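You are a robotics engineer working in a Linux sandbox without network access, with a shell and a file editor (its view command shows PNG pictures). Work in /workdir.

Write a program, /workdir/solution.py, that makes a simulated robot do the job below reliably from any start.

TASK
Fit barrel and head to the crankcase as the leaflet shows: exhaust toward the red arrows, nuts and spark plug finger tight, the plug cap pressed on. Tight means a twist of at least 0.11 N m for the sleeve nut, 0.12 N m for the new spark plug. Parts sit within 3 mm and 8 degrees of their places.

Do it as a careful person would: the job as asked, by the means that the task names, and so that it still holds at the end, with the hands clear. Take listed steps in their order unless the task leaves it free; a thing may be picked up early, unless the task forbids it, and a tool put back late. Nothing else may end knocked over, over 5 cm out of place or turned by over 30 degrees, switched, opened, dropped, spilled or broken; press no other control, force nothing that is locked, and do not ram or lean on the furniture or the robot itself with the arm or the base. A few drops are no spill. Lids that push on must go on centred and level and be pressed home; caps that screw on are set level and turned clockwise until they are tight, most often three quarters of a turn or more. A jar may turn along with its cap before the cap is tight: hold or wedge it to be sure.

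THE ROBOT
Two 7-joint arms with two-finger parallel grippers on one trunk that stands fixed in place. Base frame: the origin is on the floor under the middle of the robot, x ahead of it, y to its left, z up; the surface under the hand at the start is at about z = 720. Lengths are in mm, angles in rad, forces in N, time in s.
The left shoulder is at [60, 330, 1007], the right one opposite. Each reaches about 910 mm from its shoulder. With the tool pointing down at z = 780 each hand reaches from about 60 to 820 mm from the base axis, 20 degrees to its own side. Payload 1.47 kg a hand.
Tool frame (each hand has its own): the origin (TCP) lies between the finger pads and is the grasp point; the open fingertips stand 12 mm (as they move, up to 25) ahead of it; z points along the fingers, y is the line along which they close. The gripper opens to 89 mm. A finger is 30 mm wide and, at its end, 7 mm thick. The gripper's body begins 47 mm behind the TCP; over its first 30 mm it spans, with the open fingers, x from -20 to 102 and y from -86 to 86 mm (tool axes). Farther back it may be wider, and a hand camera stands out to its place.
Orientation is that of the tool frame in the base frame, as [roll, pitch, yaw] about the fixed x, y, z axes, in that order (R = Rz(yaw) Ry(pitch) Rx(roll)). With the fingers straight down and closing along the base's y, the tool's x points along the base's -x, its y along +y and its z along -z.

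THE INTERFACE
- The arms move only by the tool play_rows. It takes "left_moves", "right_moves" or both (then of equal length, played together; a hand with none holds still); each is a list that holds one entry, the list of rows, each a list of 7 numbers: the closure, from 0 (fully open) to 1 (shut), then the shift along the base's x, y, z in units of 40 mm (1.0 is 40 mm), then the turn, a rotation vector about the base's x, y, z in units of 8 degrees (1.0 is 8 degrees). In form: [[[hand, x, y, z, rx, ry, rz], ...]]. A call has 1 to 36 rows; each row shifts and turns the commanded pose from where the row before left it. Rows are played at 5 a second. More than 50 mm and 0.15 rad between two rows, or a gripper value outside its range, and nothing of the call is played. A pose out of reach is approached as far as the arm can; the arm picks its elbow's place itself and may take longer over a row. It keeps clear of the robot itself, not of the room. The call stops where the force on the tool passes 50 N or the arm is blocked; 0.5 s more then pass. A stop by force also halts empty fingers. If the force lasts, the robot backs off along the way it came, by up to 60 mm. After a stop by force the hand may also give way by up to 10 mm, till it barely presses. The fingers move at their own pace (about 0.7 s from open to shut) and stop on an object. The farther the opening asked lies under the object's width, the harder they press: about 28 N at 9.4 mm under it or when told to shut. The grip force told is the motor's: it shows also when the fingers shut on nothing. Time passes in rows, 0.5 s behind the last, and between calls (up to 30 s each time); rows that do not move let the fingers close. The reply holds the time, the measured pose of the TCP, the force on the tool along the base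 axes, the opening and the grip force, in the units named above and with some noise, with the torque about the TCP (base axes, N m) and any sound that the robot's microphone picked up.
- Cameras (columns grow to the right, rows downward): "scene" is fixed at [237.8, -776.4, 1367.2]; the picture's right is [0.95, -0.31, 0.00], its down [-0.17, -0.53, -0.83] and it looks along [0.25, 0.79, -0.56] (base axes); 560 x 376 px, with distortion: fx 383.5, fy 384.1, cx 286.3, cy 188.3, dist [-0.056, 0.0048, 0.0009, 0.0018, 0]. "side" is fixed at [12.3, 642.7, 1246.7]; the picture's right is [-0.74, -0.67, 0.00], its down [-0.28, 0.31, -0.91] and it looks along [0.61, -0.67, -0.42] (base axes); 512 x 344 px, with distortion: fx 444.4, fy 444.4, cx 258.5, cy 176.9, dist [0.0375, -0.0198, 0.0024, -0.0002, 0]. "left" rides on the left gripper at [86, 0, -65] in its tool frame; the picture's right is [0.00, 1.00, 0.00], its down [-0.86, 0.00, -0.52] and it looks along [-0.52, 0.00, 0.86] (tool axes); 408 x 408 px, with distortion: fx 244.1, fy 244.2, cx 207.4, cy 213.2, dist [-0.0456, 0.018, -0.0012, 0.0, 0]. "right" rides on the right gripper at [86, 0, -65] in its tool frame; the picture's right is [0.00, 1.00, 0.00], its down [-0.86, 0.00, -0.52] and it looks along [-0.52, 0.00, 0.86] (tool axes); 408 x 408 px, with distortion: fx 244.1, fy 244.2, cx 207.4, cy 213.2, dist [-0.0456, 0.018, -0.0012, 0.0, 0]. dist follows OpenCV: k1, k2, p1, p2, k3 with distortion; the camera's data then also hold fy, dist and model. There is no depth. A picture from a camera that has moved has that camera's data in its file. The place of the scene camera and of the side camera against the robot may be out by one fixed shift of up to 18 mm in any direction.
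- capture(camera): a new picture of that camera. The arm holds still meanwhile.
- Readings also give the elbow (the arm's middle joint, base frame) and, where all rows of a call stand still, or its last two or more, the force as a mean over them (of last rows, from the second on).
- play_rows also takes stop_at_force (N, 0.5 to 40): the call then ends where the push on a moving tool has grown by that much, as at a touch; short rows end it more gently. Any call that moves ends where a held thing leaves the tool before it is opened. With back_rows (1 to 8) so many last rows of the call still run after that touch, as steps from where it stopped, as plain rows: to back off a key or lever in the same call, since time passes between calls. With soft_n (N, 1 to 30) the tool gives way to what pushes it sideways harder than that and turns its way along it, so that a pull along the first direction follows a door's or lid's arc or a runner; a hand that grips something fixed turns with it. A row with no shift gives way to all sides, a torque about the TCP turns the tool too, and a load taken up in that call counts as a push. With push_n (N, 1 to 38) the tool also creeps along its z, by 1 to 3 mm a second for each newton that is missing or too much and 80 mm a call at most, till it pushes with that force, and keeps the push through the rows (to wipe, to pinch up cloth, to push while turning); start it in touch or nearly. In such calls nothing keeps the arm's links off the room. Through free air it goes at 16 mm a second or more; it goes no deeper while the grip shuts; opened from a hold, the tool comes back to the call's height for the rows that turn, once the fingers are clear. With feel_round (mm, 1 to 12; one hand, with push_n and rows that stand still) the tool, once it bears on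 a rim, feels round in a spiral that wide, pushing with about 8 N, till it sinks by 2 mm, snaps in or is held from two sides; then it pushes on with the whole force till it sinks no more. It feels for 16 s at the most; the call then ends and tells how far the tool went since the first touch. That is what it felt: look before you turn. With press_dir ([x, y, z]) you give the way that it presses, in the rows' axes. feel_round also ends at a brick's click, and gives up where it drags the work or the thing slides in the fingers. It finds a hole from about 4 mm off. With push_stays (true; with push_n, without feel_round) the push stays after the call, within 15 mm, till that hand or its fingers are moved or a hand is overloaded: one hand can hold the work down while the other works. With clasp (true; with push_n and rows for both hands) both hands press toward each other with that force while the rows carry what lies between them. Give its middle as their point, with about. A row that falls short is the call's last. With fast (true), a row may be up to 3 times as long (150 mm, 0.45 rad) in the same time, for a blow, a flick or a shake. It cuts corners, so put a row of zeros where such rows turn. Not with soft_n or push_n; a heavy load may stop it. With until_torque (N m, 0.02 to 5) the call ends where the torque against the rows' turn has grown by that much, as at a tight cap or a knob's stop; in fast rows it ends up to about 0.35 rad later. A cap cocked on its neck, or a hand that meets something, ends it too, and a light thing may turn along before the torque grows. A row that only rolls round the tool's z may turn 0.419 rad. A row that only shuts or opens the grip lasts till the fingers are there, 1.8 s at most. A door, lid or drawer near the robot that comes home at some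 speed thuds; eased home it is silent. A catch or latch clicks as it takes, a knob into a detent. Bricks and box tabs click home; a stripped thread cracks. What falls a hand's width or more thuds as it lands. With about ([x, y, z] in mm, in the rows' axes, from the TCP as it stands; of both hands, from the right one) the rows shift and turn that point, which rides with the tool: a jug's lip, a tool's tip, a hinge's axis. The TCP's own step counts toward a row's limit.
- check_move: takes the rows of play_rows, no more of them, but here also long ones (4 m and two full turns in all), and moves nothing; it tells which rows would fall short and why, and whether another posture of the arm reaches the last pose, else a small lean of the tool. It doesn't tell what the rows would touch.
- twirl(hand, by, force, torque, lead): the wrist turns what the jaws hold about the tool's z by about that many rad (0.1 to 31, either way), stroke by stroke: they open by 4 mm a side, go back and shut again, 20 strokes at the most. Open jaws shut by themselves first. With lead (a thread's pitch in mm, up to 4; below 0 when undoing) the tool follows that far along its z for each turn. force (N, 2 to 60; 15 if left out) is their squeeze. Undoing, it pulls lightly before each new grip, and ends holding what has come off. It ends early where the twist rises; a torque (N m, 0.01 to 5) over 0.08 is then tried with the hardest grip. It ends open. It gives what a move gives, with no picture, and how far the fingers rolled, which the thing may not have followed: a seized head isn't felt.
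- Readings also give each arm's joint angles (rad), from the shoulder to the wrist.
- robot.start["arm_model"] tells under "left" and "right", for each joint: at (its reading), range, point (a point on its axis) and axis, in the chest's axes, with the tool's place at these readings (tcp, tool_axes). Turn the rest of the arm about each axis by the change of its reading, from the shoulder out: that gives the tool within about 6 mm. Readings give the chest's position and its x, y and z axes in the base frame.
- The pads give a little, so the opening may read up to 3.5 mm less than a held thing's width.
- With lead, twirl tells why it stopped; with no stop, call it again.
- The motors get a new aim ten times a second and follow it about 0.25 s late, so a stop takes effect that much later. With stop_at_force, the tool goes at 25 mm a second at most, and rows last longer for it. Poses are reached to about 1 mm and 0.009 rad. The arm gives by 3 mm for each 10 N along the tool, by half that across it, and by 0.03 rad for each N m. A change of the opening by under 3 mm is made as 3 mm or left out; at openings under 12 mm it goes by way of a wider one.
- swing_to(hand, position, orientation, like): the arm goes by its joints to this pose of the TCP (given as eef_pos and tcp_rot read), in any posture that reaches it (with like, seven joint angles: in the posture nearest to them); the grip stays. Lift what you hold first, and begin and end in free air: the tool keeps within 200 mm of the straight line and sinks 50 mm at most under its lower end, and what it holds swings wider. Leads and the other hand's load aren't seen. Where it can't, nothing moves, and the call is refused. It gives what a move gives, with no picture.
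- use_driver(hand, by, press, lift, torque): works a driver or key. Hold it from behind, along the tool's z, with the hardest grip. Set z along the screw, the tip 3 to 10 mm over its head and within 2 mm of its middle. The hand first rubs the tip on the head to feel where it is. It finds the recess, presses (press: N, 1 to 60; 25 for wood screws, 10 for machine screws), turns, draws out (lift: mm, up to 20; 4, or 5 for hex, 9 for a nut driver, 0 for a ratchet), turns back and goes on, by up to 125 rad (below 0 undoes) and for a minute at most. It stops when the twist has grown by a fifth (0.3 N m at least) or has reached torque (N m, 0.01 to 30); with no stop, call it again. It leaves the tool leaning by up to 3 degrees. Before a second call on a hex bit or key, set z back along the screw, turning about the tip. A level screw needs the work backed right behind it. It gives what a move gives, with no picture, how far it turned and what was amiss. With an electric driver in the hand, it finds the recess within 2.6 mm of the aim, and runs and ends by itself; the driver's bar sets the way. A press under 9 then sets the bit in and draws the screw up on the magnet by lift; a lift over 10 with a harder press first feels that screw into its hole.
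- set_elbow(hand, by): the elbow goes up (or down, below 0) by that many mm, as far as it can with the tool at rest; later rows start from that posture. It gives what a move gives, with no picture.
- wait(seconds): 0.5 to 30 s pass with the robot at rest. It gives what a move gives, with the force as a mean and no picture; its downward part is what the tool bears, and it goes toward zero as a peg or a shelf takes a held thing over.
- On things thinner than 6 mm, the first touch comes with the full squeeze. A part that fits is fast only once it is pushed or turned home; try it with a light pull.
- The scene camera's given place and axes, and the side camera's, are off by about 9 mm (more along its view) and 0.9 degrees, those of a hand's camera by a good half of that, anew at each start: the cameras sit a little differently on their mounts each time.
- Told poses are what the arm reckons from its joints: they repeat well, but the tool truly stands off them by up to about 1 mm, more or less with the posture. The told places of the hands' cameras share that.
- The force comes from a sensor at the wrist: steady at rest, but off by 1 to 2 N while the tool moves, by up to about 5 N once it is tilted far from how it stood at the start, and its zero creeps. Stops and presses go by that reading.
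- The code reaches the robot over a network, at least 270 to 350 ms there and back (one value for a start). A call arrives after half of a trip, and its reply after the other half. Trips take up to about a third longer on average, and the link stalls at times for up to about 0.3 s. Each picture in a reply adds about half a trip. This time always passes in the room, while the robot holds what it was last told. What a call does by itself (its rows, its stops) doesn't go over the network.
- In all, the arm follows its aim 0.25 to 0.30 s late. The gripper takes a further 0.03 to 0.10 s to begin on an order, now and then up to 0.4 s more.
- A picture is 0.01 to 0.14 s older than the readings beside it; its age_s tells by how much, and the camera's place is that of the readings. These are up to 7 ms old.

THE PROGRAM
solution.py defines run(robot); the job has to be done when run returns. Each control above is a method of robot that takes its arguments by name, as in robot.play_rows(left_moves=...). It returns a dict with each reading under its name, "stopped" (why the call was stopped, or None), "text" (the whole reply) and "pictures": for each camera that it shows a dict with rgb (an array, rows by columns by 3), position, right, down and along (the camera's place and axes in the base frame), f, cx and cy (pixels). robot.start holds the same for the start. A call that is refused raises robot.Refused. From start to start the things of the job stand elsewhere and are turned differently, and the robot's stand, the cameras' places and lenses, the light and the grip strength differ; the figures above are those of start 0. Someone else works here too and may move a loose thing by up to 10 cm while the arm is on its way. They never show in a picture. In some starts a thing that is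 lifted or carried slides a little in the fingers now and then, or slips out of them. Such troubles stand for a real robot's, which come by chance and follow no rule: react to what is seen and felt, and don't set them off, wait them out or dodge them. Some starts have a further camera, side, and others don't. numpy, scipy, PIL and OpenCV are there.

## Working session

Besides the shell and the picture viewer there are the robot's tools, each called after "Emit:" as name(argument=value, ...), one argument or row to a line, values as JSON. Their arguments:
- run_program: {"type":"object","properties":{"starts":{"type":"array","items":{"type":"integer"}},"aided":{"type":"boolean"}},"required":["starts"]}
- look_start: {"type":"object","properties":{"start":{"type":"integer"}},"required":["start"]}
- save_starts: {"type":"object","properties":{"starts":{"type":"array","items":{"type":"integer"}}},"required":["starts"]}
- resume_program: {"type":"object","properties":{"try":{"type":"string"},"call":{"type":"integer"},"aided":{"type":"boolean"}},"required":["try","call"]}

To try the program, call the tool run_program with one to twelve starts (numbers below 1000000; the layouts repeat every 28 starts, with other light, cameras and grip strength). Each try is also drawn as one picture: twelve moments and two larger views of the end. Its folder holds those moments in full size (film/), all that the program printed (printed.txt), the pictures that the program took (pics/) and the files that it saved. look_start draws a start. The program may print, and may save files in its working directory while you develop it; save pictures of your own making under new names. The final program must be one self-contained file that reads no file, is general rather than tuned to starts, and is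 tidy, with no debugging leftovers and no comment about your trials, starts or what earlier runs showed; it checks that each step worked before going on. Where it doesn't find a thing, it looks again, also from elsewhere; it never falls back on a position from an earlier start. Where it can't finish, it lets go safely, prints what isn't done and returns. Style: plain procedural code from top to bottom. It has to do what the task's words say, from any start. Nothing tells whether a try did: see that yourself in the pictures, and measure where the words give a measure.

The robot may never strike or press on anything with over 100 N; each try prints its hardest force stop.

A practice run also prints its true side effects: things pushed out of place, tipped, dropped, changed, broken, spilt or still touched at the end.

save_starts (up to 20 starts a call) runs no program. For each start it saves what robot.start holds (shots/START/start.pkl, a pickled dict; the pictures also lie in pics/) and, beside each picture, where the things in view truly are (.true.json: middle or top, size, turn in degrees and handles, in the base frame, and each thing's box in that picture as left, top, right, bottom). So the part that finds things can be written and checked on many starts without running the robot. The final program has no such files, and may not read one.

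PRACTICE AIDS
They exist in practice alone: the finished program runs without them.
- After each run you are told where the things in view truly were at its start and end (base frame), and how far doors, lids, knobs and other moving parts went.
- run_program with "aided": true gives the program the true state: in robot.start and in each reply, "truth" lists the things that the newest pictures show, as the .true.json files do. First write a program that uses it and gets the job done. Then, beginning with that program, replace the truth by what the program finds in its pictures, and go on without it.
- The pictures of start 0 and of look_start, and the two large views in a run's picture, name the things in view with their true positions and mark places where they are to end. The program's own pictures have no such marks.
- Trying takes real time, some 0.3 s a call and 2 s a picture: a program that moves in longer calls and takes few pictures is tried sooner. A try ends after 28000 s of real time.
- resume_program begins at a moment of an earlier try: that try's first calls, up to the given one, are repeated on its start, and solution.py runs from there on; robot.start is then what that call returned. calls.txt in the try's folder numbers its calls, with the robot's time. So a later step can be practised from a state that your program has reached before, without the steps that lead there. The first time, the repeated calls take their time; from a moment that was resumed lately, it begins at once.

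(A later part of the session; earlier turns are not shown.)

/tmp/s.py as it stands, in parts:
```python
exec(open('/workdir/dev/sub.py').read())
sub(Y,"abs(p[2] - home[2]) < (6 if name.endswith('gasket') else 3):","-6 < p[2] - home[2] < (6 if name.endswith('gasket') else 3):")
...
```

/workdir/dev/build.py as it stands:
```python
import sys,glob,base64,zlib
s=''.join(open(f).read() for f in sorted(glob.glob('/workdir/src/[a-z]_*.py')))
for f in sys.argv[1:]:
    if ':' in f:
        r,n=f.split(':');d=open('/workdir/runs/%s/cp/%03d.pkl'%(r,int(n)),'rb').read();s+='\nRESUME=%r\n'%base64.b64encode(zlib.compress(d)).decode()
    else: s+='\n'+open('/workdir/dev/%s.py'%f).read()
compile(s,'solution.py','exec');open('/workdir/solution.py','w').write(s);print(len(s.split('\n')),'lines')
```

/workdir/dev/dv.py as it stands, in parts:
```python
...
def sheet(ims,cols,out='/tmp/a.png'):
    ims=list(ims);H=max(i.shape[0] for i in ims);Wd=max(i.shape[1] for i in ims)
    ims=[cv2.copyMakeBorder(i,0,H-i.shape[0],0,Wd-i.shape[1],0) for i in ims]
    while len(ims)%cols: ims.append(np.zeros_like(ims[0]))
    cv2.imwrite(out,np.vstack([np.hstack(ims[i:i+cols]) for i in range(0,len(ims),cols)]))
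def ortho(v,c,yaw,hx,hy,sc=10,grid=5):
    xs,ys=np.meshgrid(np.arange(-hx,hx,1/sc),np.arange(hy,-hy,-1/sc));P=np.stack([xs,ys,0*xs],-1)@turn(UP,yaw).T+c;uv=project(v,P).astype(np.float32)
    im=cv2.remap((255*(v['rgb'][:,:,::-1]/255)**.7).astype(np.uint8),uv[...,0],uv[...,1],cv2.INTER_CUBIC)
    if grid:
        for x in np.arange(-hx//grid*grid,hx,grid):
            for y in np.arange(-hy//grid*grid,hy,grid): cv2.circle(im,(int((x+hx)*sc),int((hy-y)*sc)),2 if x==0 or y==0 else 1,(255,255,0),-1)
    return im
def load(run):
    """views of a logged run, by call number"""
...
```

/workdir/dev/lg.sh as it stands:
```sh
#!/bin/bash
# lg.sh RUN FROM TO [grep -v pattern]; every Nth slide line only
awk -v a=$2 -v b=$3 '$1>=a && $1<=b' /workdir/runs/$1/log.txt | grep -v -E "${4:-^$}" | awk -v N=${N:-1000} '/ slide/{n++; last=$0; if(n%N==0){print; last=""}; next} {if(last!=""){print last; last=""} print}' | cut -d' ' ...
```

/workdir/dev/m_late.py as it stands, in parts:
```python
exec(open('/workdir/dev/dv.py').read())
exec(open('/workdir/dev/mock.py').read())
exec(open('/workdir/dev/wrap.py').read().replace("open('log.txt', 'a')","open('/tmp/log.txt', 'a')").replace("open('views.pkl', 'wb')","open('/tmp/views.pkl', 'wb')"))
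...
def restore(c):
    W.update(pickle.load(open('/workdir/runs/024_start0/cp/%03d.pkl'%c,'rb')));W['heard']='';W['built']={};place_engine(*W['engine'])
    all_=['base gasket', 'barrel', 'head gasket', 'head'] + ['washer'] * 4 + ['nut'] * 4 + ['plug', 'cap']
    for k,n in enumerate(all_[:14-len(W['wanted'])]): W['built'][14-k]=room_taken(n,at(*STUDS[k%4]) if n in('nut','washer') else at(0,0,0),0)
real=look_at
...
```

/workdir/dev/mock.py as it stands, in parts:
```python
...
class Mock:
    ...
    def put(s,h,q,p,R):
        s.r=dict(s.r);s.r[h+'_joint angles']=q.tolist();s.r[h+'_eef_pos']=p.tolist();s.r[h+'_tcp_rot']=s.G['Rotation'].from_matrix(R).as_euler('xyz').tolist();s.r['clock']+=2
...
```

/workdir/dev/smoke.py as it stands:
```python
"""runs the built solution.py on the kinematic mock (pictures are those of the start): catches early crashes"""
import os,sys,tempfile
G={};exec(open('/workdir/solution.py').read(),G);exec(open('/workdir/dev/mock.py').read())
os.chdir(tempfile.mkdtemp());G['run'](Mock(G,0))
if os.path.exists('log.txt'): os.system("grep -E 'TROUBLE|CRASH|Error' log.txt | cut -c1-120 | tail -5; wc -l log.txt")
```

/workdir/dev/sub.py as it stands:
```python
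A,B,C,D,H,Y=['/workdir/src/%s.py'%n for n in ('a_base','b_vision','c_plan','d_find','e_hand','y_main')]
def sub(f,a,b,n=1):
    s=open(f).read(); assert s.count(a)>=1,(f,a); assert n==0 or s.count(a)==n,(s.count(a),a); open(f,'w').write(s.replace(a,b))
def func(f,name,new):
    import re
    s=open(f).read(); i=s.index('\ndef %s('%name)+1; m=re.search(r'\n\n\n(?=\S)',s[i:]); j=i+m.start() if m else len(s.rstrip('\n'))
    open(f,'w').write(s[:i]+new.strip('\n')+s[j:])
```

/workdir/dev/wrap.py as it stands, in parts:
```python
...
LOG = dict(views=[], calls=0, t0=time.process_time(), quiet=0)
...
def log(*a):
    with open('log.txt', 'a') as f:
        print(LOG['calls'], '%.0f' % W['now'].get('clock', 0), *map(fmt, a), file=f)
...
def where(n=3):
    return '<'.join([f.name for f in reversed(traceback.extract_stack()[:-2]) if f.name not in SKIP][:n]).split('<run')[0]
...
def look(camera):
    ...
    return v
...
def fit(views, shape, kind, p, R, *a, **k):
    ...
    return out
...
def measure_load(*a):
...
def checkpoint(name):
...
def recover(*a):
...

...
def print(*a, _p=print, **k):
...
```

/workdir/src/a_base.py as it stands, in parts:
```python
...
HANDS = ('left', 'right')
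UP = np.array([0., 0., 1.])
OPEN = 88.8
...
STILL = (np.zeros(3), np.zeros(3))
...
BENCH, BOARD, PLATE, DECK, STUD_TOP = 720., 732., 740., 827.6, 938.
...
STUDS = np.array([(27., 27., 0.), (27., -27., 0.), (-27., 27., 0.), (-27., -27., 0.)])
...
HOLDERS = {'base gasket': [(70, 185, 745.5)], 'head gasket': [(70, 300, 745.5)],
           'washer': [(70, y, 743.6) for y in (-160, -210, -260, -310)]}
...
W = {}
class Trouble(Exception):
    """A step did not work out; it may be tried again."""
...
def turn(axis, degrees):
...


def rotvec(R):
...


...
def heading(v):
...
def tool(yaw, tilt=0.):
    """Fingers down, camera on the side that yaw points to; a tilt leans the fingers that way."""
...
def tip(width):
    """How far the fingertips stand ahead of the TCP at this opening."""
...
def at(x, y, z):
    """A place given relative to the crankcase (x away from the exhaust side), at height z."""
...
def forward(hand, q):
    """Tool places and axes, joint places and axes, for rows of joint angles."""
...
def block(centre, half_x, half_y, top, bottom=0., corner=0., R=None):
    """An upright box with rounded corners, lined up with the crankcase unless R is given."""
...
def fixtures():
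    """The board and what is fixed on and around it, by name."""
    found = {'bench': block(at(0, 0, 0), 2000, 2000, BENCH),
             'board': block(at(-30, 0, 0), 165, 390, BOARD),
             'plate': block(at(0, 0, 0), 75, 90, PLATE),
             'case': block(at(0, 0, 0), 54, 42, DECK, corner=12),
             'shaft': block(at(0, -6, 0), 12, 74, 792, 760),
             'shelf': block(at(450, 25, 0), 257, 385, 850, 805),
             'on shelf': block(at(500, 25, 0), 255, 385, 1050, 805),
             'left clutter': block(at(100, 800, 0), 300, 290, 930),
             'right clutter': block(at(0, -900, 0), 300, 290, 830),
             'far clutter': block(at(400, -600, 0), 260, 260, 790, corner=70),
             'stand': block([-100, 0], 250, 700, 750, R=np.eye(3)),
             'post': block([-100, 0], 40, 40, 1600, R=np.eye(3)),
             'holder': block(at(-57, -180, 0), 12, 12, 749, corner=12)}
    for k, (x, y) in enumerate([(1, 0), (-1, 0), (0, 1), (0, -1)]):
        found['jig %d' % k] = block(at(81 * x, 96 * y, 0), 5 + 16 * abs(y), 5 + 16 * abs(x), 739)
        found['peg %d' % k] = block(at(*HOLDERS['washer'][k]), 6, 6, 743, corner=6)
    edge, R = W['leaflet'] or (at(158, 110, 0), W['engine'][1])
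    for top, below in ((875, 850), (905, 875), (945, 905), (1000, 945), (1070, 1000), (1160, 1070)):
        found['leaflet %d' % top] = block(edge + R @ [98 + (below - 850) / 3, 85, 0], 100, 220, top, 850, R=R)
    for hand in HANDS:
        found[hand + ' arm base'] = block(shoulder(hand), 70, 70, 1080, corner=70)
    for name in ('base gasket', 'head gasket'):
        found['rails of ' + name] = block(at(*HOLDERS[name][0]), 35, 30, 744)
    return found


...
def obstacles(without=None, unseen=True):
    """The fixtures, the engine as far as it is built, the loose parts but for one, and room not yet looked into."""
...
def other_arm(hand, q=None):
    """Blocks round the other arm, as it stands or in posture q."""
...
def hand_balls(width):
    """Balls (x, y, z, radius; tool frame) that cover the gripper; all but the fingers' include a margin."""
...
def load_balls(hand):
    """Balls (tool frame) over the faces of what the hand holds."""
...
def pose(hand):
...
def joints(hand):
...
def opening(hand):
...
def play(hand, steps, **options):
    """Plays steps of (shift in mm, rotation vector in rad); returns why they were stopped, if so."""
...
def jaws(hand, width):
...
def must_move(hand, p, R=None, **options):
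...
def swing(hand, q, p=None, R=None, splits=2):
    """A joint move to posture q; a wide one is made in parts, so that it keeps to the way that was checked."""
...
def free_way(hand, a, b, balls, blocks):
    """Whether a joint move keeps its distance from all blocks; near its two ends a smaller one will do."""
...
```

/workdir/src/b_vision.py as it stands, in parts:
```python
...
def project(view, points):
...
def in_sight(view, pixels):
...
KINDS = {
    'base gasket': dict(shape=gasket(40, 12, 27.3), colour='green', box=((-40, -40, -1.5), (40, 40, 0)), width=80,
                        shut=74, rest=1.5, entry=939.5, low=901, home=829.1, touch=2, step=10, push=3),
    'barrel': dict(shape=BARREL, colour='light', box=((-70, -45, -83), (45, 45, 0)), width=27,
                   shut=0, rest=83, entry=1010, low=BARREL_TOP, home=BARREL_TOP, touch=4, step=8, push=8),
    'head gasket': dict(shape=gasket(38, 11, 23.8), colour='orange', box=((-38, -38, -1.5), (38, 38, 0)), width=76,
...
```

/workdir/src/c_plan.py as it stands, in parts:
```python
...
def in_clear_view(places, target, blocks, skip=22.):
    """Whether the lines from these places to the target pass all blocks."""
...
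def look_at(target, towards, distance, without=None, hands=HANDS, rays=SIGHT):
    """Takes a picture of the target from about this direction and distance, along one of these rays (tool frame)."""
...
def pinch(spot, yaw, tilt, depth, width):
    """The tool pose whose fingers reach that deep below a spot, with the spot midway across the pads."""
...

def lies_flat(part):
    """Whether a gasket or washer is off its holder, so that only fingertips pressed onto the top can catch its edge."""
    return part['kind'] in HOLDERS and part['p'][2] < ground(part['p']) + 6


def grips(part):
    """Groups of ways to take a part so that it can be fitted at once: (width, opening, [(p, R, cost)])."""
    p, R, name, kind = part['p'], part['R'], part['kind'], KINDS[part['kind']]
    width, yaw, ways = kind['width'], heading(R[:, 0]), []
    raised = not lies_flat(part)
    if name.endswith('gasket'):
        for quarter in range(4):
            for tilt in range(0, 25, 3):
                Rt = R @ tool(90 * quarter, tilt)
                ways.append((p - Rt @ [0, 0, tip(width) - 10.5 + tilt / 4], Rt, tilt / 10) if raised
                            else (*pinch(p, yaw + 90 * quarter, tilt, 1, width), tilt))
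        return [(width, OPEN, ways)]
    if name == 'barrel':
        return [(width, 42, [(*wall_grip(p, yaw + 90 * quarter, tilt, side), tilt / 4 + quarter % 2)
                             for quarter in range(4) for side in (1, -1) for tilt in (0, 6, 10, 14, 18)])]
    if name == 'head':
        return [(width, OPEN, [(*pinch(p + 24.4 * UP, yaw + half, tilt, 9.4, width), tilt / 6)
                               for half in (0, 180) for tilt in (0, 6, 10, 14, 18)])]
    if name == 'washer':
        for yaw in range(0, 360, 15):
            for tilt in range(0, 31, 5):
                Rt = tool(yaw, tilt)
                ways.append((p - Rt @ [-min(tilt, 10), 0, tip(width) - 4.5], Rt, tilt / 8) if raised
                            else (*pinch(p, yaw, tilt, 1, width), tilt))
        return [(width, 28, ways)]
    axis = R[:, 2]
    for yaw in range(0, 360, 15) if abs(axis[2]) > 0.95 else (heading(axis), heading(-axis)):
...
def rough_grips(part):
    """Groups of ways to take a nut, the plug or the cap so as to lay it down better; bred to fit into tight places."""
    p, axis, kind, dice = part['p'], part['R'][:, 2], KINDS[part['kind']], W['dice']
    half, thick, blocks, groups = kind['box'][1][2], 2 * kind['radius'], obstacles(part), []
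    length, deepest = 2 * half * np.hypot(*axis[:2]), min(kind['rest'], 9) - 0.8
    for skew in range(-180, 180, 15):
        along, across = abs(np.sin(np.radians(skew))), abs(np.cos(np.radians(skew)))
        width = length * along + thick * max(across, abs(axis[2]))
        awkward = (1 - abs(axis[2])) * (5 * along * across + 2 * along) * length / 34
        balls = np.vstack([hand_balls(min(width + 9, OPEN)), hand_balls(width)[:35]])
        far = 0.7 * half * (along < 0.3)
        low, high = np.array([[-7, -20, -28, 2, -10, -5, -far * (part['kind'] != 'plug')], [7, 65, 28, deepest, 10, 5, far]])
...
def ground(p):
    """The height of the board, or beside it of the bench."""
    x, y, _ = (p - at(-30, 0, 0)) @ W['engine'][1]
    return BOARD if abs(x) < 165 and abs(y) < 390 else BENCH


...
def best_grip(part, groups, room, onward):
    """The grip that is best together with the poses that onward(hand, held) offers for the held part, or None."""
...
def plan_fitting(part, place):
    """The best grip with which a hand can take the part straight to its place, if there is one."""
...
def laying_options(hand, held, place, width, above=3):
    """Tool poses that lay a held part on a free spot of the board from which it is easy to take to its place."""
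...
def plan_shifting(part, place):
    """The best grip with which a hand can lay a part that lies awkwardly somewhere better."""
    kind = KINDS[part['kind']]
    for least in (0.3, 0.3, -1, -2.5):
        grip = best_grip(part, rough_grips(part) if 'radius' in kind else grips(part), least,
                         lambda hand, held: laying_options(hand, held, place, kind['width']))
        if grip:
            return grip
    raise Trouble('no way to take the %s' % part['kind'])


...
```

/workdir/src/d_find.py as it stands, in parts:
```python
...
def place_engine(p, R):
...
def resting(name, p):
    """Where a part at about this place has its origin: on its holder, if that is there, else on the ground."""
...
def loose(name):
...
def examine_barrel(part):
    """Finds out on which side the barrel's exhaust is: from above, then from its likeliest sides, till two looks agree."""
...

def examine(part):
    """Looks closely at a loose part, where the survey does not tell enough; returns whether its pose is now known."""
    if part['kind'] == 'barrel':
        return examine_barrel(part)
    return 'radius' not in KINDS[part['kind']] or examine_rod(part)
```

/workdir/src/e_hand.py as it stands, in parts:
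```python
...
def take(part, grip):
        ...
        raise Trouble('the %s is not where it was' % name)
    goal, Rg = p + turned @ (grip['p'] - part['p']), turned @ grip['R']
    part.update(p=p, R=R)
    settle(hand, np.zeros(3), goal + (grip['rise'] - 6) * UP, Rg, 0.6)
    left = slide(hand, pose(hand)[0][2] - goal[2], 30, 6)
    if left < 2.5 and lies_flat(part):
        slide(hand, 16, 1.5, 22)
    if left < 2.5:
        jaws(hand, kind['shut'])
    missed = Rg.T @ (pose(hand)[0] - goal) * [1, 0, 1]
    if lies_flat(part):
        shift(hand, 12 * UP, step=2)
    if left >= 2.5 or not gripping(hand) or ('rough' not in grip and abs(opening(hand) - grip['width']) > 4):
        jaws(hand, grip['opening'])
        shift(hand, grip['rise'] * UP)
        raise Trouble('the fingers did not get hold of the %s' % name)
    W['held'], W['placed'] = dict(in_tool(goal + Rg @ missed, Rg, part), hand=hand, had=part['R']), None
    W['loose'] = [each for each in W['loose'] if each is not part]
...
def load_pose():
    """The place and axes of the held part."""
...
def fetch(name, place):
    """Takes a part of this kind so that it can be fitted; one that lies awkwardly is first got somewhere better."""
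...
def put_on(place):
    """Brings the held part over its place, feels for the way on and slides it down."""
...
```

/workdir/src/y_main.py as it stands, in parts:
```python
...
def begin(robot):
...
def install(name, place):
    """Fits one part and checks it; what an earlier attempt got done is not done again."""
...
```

```bash
cd /workdir; grep -h "not where it was" runs/02[1-9]*/log.txt runs/03*/log.txt | grep -v "plug is" | awk '{$1="";$2="";print}' | sort | uniq -c; W=120 dev/lg.sh 035_start125 156 178 'travel|park|jaws<look|look . look_at|settle|steel'; cat > /tmp/w.py <<'E'
exec(open('/workdir/dev/dv.py').read())
V=load('036_start280');ims=[]
for c,v in V.items():
    if v['wanted'][0] in('head','washer') and v['hand']:
        W['engine']=v['engine'];p=at(70,240,744);uv=project(v,p)
        print(c,v['where'],uv.round())
V=load('036_start296')
for c in (199,202,213,216,219):
    if c in V: print(c,V[c]['place'])
v=min((v for c,v in V.items() if c>197),key=lambda v:np.linalg.norm(v['place'][:2]-at(70,230,0)[:2]));print(v['call'],v['place'])
sheet([ortho(v,at(70,200,744),heading(W['engine'][1][:,0]),60,145,3.4,10).transpose(1,0,2).copy()],1)
E
python /tmp/w.py | tail -3
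```

```text
      1   TROUBLE the barrel is not where it was examine_barrel
      1   TROUBLE the barrel is not where it was take
      1   TROUBLE the cap is not where it was take
     11   TROUBLE the head gasket is not where it was take
      2   TROUBLE the head is not where it was take
     24   TROUBLE the nut is not where it was examine_rod
      4   TROUBLE the nut is not where it was take
160 look l take 
160 fit orange 1 [663.2 224.8 745.5] by [6.3 0.5 0] [0 0 -0.4] 0.53 take
160 TROUBLE the head gasket is not where it was take
161 l [657.4 224.7 776.5] [-0.2 -0.4 0.1] -0.01 w88.8/0 get_clear<recover 
172 fit orange 1 [661.7 223.2 745.5] by [-0.5 -1.2 0] [0 0 0.2] 0.66 survey
172 fit light 1 [468 286.1 732] by [0.7 0.1 0] [0 0 -1.7] 0.84 survey
176 look l take 
176 fit orange 1 [663.1 224.4 745.5] by [1.3 1.2 0] [0 0 0] 0.46 take
213 [ 630.99   62.03 1062.53]
219 [ 417.97    4.89 1064.26]
287 [ 525.55  292.5  1062.93]
```

View /tmp/a.png

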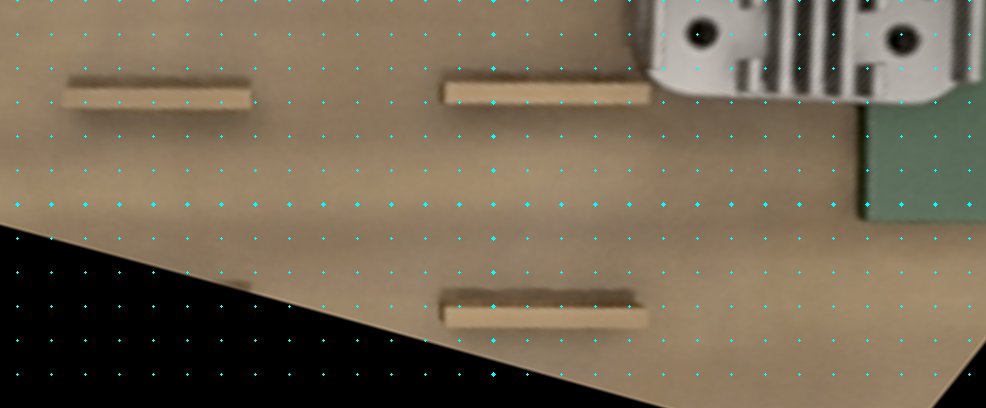

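```bash
cd /workdir; cat > /tmp/e.py <<'E'
exec(open('/workdir/dev/sub.py').read())
sub(A,"""    for name in ('base gasket', 'head gasket'):
        found['rails of ' + name] = block(at(*HOLDERS[name][0]), 35, 30, 744)
""","""    for name, half in (('base gasket', 32.5), ('head gasket', 31)):
        for side in (half, -half):
            found['rail %s' % side] = block(at(*np.add(HOLDERS[name][0], [side, 0, 0])), 3, half - 2.5, 744)
""")
sub(C,"part['p'][2] < ground(part['p']) + 6","part['p'][2] < ground(part['p']) + 4")
sub(C,"""    if name.endswith('gasket'):
        for quarter in range(4):
            for tilt in range(0, 25, 3):
                Rt = R @ tool(90 * quarter, tilt)
                ways.append((p - Rt @ [0, 0, tip(width) - 10.5 + tilt / 4], Rt, tilt / 10) if raised
                            else (*pinch(p, yaw + 90 * quarter, tilt, 1, width), tilt))
        return [(width, OPEN, ways)]
""","""    if name.endswith('gasket'):
        holds = [(aside, depth) for aside in (0, 14, -14) for depth in (10.5, 7.5, 5)] if R[2, 2] < 0.99999 else [(0, 10.5)]
        for quarter in range(4):
            for tilt in range(0, 25, 3):
                Rt = R @ tool(90 * quarter, tilt)
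                ways += ([(p - Rt @ [aside, 0, tip(width) - depth + tilt / 4], Rt, tilt / 10 + abs(aside) / 9 + 6 - depth / 2)
                          for aside, depth in holds if depth - tilt / 4 > 3] if raised
                         else [(*pinch(p, yaw + 90 * quarter, tilt, 1, width), tilt)])
        return [(width, OPEN, ways)]
""")
sub(C,"""        return [(width, OPEN, [(*pinch(p + 24.4 * UP, yaw + half, tilt, 9.4, width), tilt / 6)
                               for half in (0, 180) for tilt in (0, 6, 10, 14, 18)])]
""","""        return [(width, OPEN, top_grips(part, 24.4, 9.4, width, (0, 180)))]
""")
sub(C,'''def lies_flat(part):''','''def top_grips(part, top, depth, width, yaws):
    """Ways to pinch a part from above, that deep below a height of its own."""
    ways = [(*pinch(top * UP, yaw, tilt, depth, width), tilt / 6) for yaw in yaws for tilt in (0, 6, 10, 14, 18)]
    return [(part['p'] + part['R'] @ p, part['R'] @ R, cost) for p, R, cost in ways]


def lies_flat(part):''')
sub(C,'''    """Groups of ways to take a nut, the plug or the cap so as to lay it down better; bred to fit into tight places."""
    p, axis, kind, dice = part['p'], part['R'][:, 2], KINDS[part['kind']], W['dice']
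''','''    """Groups of ways to take a part so as to lay it down better; for a rod they are bred to fit into tight places."""
    p, axis, kind, dice = part['p'], part['R'][:, 2], KINDS[part['kind']], W['dice']
    if 'radius' not in kind:
        return grips(part) + [(27.4, 40, top_grips(part, 37.2, 8.5, 27.4, range(0, 360, 15)))] * (part['kind'] == 'head')
''')
sub(C,"""    kind = KINDS[part['kind']]
    for least in (0.3, 0.3, -1, -2.5):
        grip = best_grip(part, rough_grips(part) if 'radius' in kind else grips(part), least,
                         lambda hand, held: laying_options(hand, held, place, kind['width']))
""","""    width = KINDS[part['kind']]['width']
    for least in (0.3, 0.3, -1, -2.5):
        grip = best_grip(part, rough_grips(part), least, lambda hand, held: laying_options(hand, held, place, width))
""")
sub(C,'''    """The height of the board, or beside it of the bench."""
    x, y, _ = (p - at(-30, 0, 0)) @ W['engine'][1]
    return BOARD if abs(x) < 165 and abs(y) < 390 else BENCH''','''    """The height of the plate, round it of the board, and beyond that of the bench."""
    x, y, _ = (p - at(0, 0, 0)) @ W['engine'][1]
    return PLATE if abs(x) < 75 and abs(y) < 90 else BOARD if abs(x + 30) < 165 and abs(y) < 390 else BENCH''')
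sub(H,"        jaws(hand, kind['shut'])\n","        jaws(hand, kind['shut'] * (grip['width'] > kind['shut']))\n")
sub(D,'''def examine(part):''','''def fit_fallen(part, views):
    """Fits a gasket or the head as lying level, or, if that shows clearly better, as leaning on something."""
    kind, p, R = KINDS[part['kind']], part['p'], part['R']
    level = fit(views, kind['shape'], kind['colour'], resting(part['kind'], p), turn(UP, heading(R[:, 0])), (6, 6, 0, 0, 0, 6))
    leaning = max((fit(views, kind['shape'], kind['colour'], p + rise * UP, lean @ R, (6, 6, 6, 8, 8, 6), (12, 8, 5, 3, 2))
                   for rise in (2, 10) for lean in (np.eye(3), *turn([1, 0, 0], [12, -12]), *turn([0, 1, 0], [12, -12]))),
                  key=lambda each: each[2])
    moved = np.linalg.norm(leaning[0] - level[0]) > 2.5 or leaning[1][2, 2] < 0.998
    part['p'], part['R'], score = leaning if moved and leaning[2] > level[2] + 0.05 else level
    return score


def examine(part):''')
sub(D,"""        return examine_barrel(part)
    return""","""        return examine_barrel(part)
    if W['shuffle'] and KINDS[part['kind']]['width'] > 25 and part['p'][2] < DECK:
        sides = turn(UP, heading(part['p'] - at(0, 0, 0)) + np.array([70, -70]))[:, :, 0]
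        if fit_fallen(part, [look_at(part['p'] + 15 * UP, UP + 0.3 * side, 210, part) for side in sides]) < 0.3:
            raise Trouble('the %s is not where it was' % part['kind'])
    return""")
E
python /tmp/e.py; cat > /tmp/w.py <<'E'
exec(open('/workdir/dev/dv.py').read())
exec(open('/workdir/dev/mock.py').read())
for r,s,c,n,cs in (('036_start296',0,208,'head',None),('036_start301',0,154,'head gasket',None)):
    m=Mock(globals(),0);begin(m);V=load(r);W.update(pickle.load(open('/workdir/runs/%s/cp/%03d.pkl'%(r,c),'rb')));place_engine(*W['engine'])
    for h in HANDS: m.put(h,W['home'][h],*[x[0] for x in forward(h,W['home'][h][None])[:2]])
    W['now']=m.r
    part=loose(n)[0];p0,R0=part['p'],part['R']
    vs=[v for k,v in V.items() if k>c-14 and v['hand'] and np.linalg.norm(project(v,p0)-204)<150 and in_sight(v,project(v,p0)) and in_clear_view(v['place'][None],p0+20*UP,obstacles(part,False))[0]]
    for i in range(0,min(len(vs)-1,8),2):
        part.update(p=p0,R=R0);t=time.time();sc=fit_fallen(part,vs[i:i+2]);print(n,vs[i]['call'],vs[i+1]['call'],part['p'],np.degrees(rotvec(part['R'])),round(sc,2),'%.1fs'%(time.time()-t))
    t=time.time();g=plan_fitting(part,at(0,0,0));print('fit grip',g and (g['hand'],g['p'],g['cost'],part['R'].T@(g['p']-part['p'])),time.time()-t)
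    if not g: g=plan_shifting(part,at(0,0,0));print('shift',g['hand'],g['p'],g['width'],g['cost'],time.time()-t)
E
python /tmp/w.py
```

```text
head 200 202 [487.07 134.95 739.81] [-8.61 -1.06  2.46] 0.54 0.6s
head 204 208 [484.47 136.01 737.19] [-8.02  1.05  1.73] 0.44 0.8s
head 213 223 [485.03 136.81 739.09] [-8.06  0.6   2.34] 0.77 0.7s
head 226 228 [484.91 135.72 739.95] [-8.72  0.32  2.5 ] 0.8 0.7s
fit grip None 0.0036356449127197266
shift left [485.03 143.86 792.98] 27.4 0.3489826660112874 0.7066478729248047
head gasket 141 143 [557.68 174.18 742.38] [14.21 -0.49  3.31] 0.72 0.5s
head gasket 146 154 [558.51 174.67 745.41] [13.49  1.81  3.86] 0.55 0.4s
head gasket 157 159 [558.26 175.62 743.25] [14.22 -0.77  3.44] 0.61 0.4s
head gasket 161 169 [557.87 175.26 744.44] [15.32 -0.94  2.84] 0.59 0.4s
fit grip ('left', array([558.1 , 163.29, 758.76]), np.float64(8.907577129328427), array([ 0.  , -7.77, 16.98])) 0.1156613826751709
```

```bash
cd /workdir; cat > dev/tw_drop.py <<'E'
DROPPED = set()
_travel = travel
def travel(hand, q, p=None, R=None):
    held = W['held']; step = len(W['wanted'])
    if held and 'put_on' in where(2) and step not in DROPPED and held['kind'] in DROP:
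        DROPPED.add(step)
        rng = np.random.default_rng(int(W['robot'].start['pictures']['left']['rgb'].sum()) + step)
        blocks = np.vstack([obstacles(), other_arm(hand)]); balls = np.vstack([hand_balls(OPEN), load_balls(hand)])
        f = rng.uniform(0.1, 0.72)
        if not free_way(hand, joints(hand), q, balls, blocks):
            must_move(hand, pose(hand)[0] + 70 * UP, step=15)
        mid = joints(hand) + f * (q - joints(hand))
        if free_way(hand, joints(hand), mid, balls, blocks): swing(hand, mid)
        asked = W['asked'][hand]; log('RES drop', held['kind'], float(f), load_pose()[0] - at(0, 0, 0))
        jaws(hand, min(OPEN, opening(hand) + 12)); jaws(hand, asked); play(hand, [STILL] * 3)
        look(hand)
        raise Trouble('dropped on purpose')
    return _travel(hand, q, p, R)
_examine = examine
def examine(part):
    out = _examine(part)
    if W['shuffle']:
        T = LOG['truth'] or []; T = T['things'] if isinstance(T, dict) else T
        t = min([t for t in T if part['kind'] in t['name'] and ('gasket' in t['name']) == ('gasket' in part['kind'])], key=lambda t: np.linalg.norm(t['centre'] - part['p']), default=None)
        log('RES seen', part['kind'], part['p'] - at(0, 0, 0), 'tilt %.0f' % np.degrees(np.arccos(min(part['R'][2, 2], 1))), *(['TRUE', t['centre'] - at(0, 0, 0), t['tilt']] if t else []))
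    return out
def do_job():
    while len(W['wanted']) > LAST:
        name = W['wanted'][0]
        place = at(*STUDS[4 - W['wanted'].count(name)]) if name in ('washer', 'nut') else at(0, 0, 0)
        for attempt in range(5):
            try:
                W['shuffle'] = float(attempt)
                if attempt: recover(name, place)
                install(name, place); log('RES ok', name, attempt)
                break
            except Trouble as trouble: pass
        else:
            log('RES failed', name)
            if W['held'] or name in ('head', 'barrel'): raise Trouble('dev stop')
        W['wanted'].pop(0); checkpoint(name)
DROP, LAST = ('base gasket', 'head gasket', 'head', 'washer'), 8
E
cat >> dev/m_late.py <<'E'
restore(334);m.width=lambda h:16.8;W['held']=dict(kind='washer',p=np.array([0,0,20.]),R=np.diag([1.,-1,-1]),hand=h,had=np.eye(3));W['asked'][h]=0
import inspect
m.put(h,W['home'][h],*[x[0] for x in forward(h,W['home'][h][None])[:2]]);W['now']=m.r
for k in ('washer','nut','head'):
    W['held']['kind']=k;measure_load();measure_load(True)
print('ok2')
E
python dev/build.py wrap tw_drop; python dev/smoke.py 2>&1 | tail -1; python dev/m_late.py 2>&1 | tail -3; cat dev/mock.py | head -50
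```

```text
2034 lines
130: Stopped: the work was not found. Not done: base gasket, barrel, head gasket, head, washer, washer, washer, washer, nut, nut, nut, nut, plug, cap.
the plug did not get tight
ok
ok2
"""kinematic stand-in for the robot: moves as told, pictures are blank"""
import numpy as np,pickle
class Mock:
    class Refused(Exception): pass
    def __init__(s,G,start):
        s.G=G;s.start=pickle.load(open('/workdir/shots/%d/start.pkl'%start,'rb'));s.r=dict(s.start);s.r['stopped']=None;s.r['text']='';s.n=0
    def put(s,h,q,p,R):
        s.r=dict(s.r);s.r[h+'_joint angles']=q.tolist();s.r[h+'_eef_pos']=p.tolist();s.r[h+'_tcp_rot']=s.G['Rotation'].from_matrix(R).as_euler('xyz').tolist();s.r['clock']+=2
    def swing_to(s,hand,position,orientation,like):
        G=s.G;p=np.array(position);R=G['Rotation'].from_euler('xyz',orientation).as_matrix();q,e=G['inverse'](hand,p[None],R[None],np.array(like),30)
        if e[0]>2: raise s.Refused('reach')
        s.put(hand,q[0],p,R);return s.r
    def play_rows(s,left_moves=None,right_moves=None,**k):
        G=s.G;h='left' if left_moves else 'right';rows=np.array((left_moves or right_moves)[0]);p,R=G['pose'](h);q=G['joints'](h)
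        for r in rows:
            roll=np.linalg.norm(np.cross(r[4:],R[:,2]))<.02
            if np.linalg.norm(r[1:4])>1.25 or np.radians(8*np.linalg.norm(r[4:]))>(.419 if roll else .15): raise s.Refused('row too long')
            p=p+40*r[1:4];R=G['Rotation'].from_rotvec(np.radians(8*r[4:])).as_matrix()@R;q,e=G['inverse'](h,p[None],R[None],q,30);q=q[0]
            if e[0]>2: print('mock: short by',e[0])
        s.put(h,q,p,R);s.r[h+'_gripper_width']=max(88.8*(1-rows[-1,0]),s.width(h));s.r[h+'_grip_force']=25*(s.width(h)>88.8*(1-rows[-1,0]));return s.r
    def width(s,h): return 0
    def wait(s,seconds): return s.r
    def capture(s,camera): return dict(s.r,pictures={camera:s.start['pictures'][camera]})
```

```bash
cd /workdir; cat > /tmp/r.py <<'E'
exec(open('/workdir/dev/m_late.py').read().split("V=load")[0])
exec(open('/workdir/dev/tw_drop.py').read())
m=Mock(globals(),0);begin(m);V=load('036_start296');W.update(pickle.load(open('/workdir/runs/036_start296/cp/208.pkl','rb')));place_engine(*W['engine'])
for h in HANDS: m.put(h,W['home'][h],*[x[0] for x in forward(h,W['home'][h][None])[:2]])
W['now']=m.r;W['shuffle']=1.
seq=[V[226],V[228]];real=look_at
def look_at(*a,**k):
    real(*a,**k);seq.append(seq.pop(0));return seq[0]
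_f=fit
def fit(views,shape,kind,p,R,*a,**k):
    return _f(views,shape,kind,p,R,*a,**k) if len(views)==2 and np.linalg.norm(p[:2]-[485,137])<20 else (p,R,0.5)
m.width=lambda h:27.4 if W['asked'][h]==0 else 85 if W['asked'][h]==70 else 0
fetch('head',at(0,0,0));print(W['held']['p'],load_pose()[0])
try: put_on(at(0,0,0))
except Trouble as e: print(e)
E
python /tmp/r.py; grep -E "RES|TROUB|take|lay_down" /tmp/log.txt | cut -c1-110 | grep -v fit | tail -32
```

```text
[-0.    0.   28.73] [ 343.35 -228.28  762.  ]
4 8 RES seen head [-7.8 110.6 739.9] tilt 9
5 10 . l [518 220.8 859.6] [0 0 0] 0.00 w40.0/0 jaws<take 
7 12 look l take<<module> 
8 14 . l [485 143.9 817] [0 0 0] 0.00 w40.0/0 settle<take 
9 16 . l [485 143.9 817] [0 0 0] 0.00 w40.0/0 slide<take 
10 18 . l [485 143.9 793] [0 0 0] 0.00 w40.0/0 slide<take 
11 20 . l [485 143.9 793] [0 0 0] 0.00 w27.4/25 jaws<take 
12 22 . l [485 143.9 823] [0 0 0] 0.00 w27.4/25 take<<module> 
17 32 . l [343.3 -228.3 813.7] [0 0 0] 0.00 w27.4/25 slide<lay_down 
18 34 . l [343.3 -228.3 784.7] [0 0 0] 0.00 w27.4/25 slide<lay_down 
20 38 . l [343.3 -228.3 814.7] [0 0 0] 0.00 w36.4/0 let_go<lay_down 
25 44 RES seen head [-149.4 -253.4 732] tilt 0
30 52 look l take<<module> 
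31 54 . l [343.3 -228.3 784.7] [0 0 0] 0.00 w88.8/0 settle<take 
32 56 . l [343.3 -228.3 784.7] [0 0 0] 0.00 w88.8/0 slide<take 
33 58 . l [343.3 -228.3 760.7] [0 0 0] 0.00 w88.8/0 slide<take 
34 60 . l [343.3 -228.3 760.7] [0 0 0] 0.00 w85.0/25 jaws<take 
35 62 . l [343.3 -228.3 790.7] [0 0 0] 0.00 w85.0/25 take<<module> Traceback (most recent call last):
  File "/tmp/r.py", line 14, in <module>
    try: put_on(at(0,0,0))
         ~~~~~~^^^^^^^^^^^
  File "/workdir/src/e_hand.py", line 212, in put_on
    measure_load()
    ~~~~~~~~~~~~^^
  File "<string>", line 52, in measure_load
IndexError: list index out of range
```

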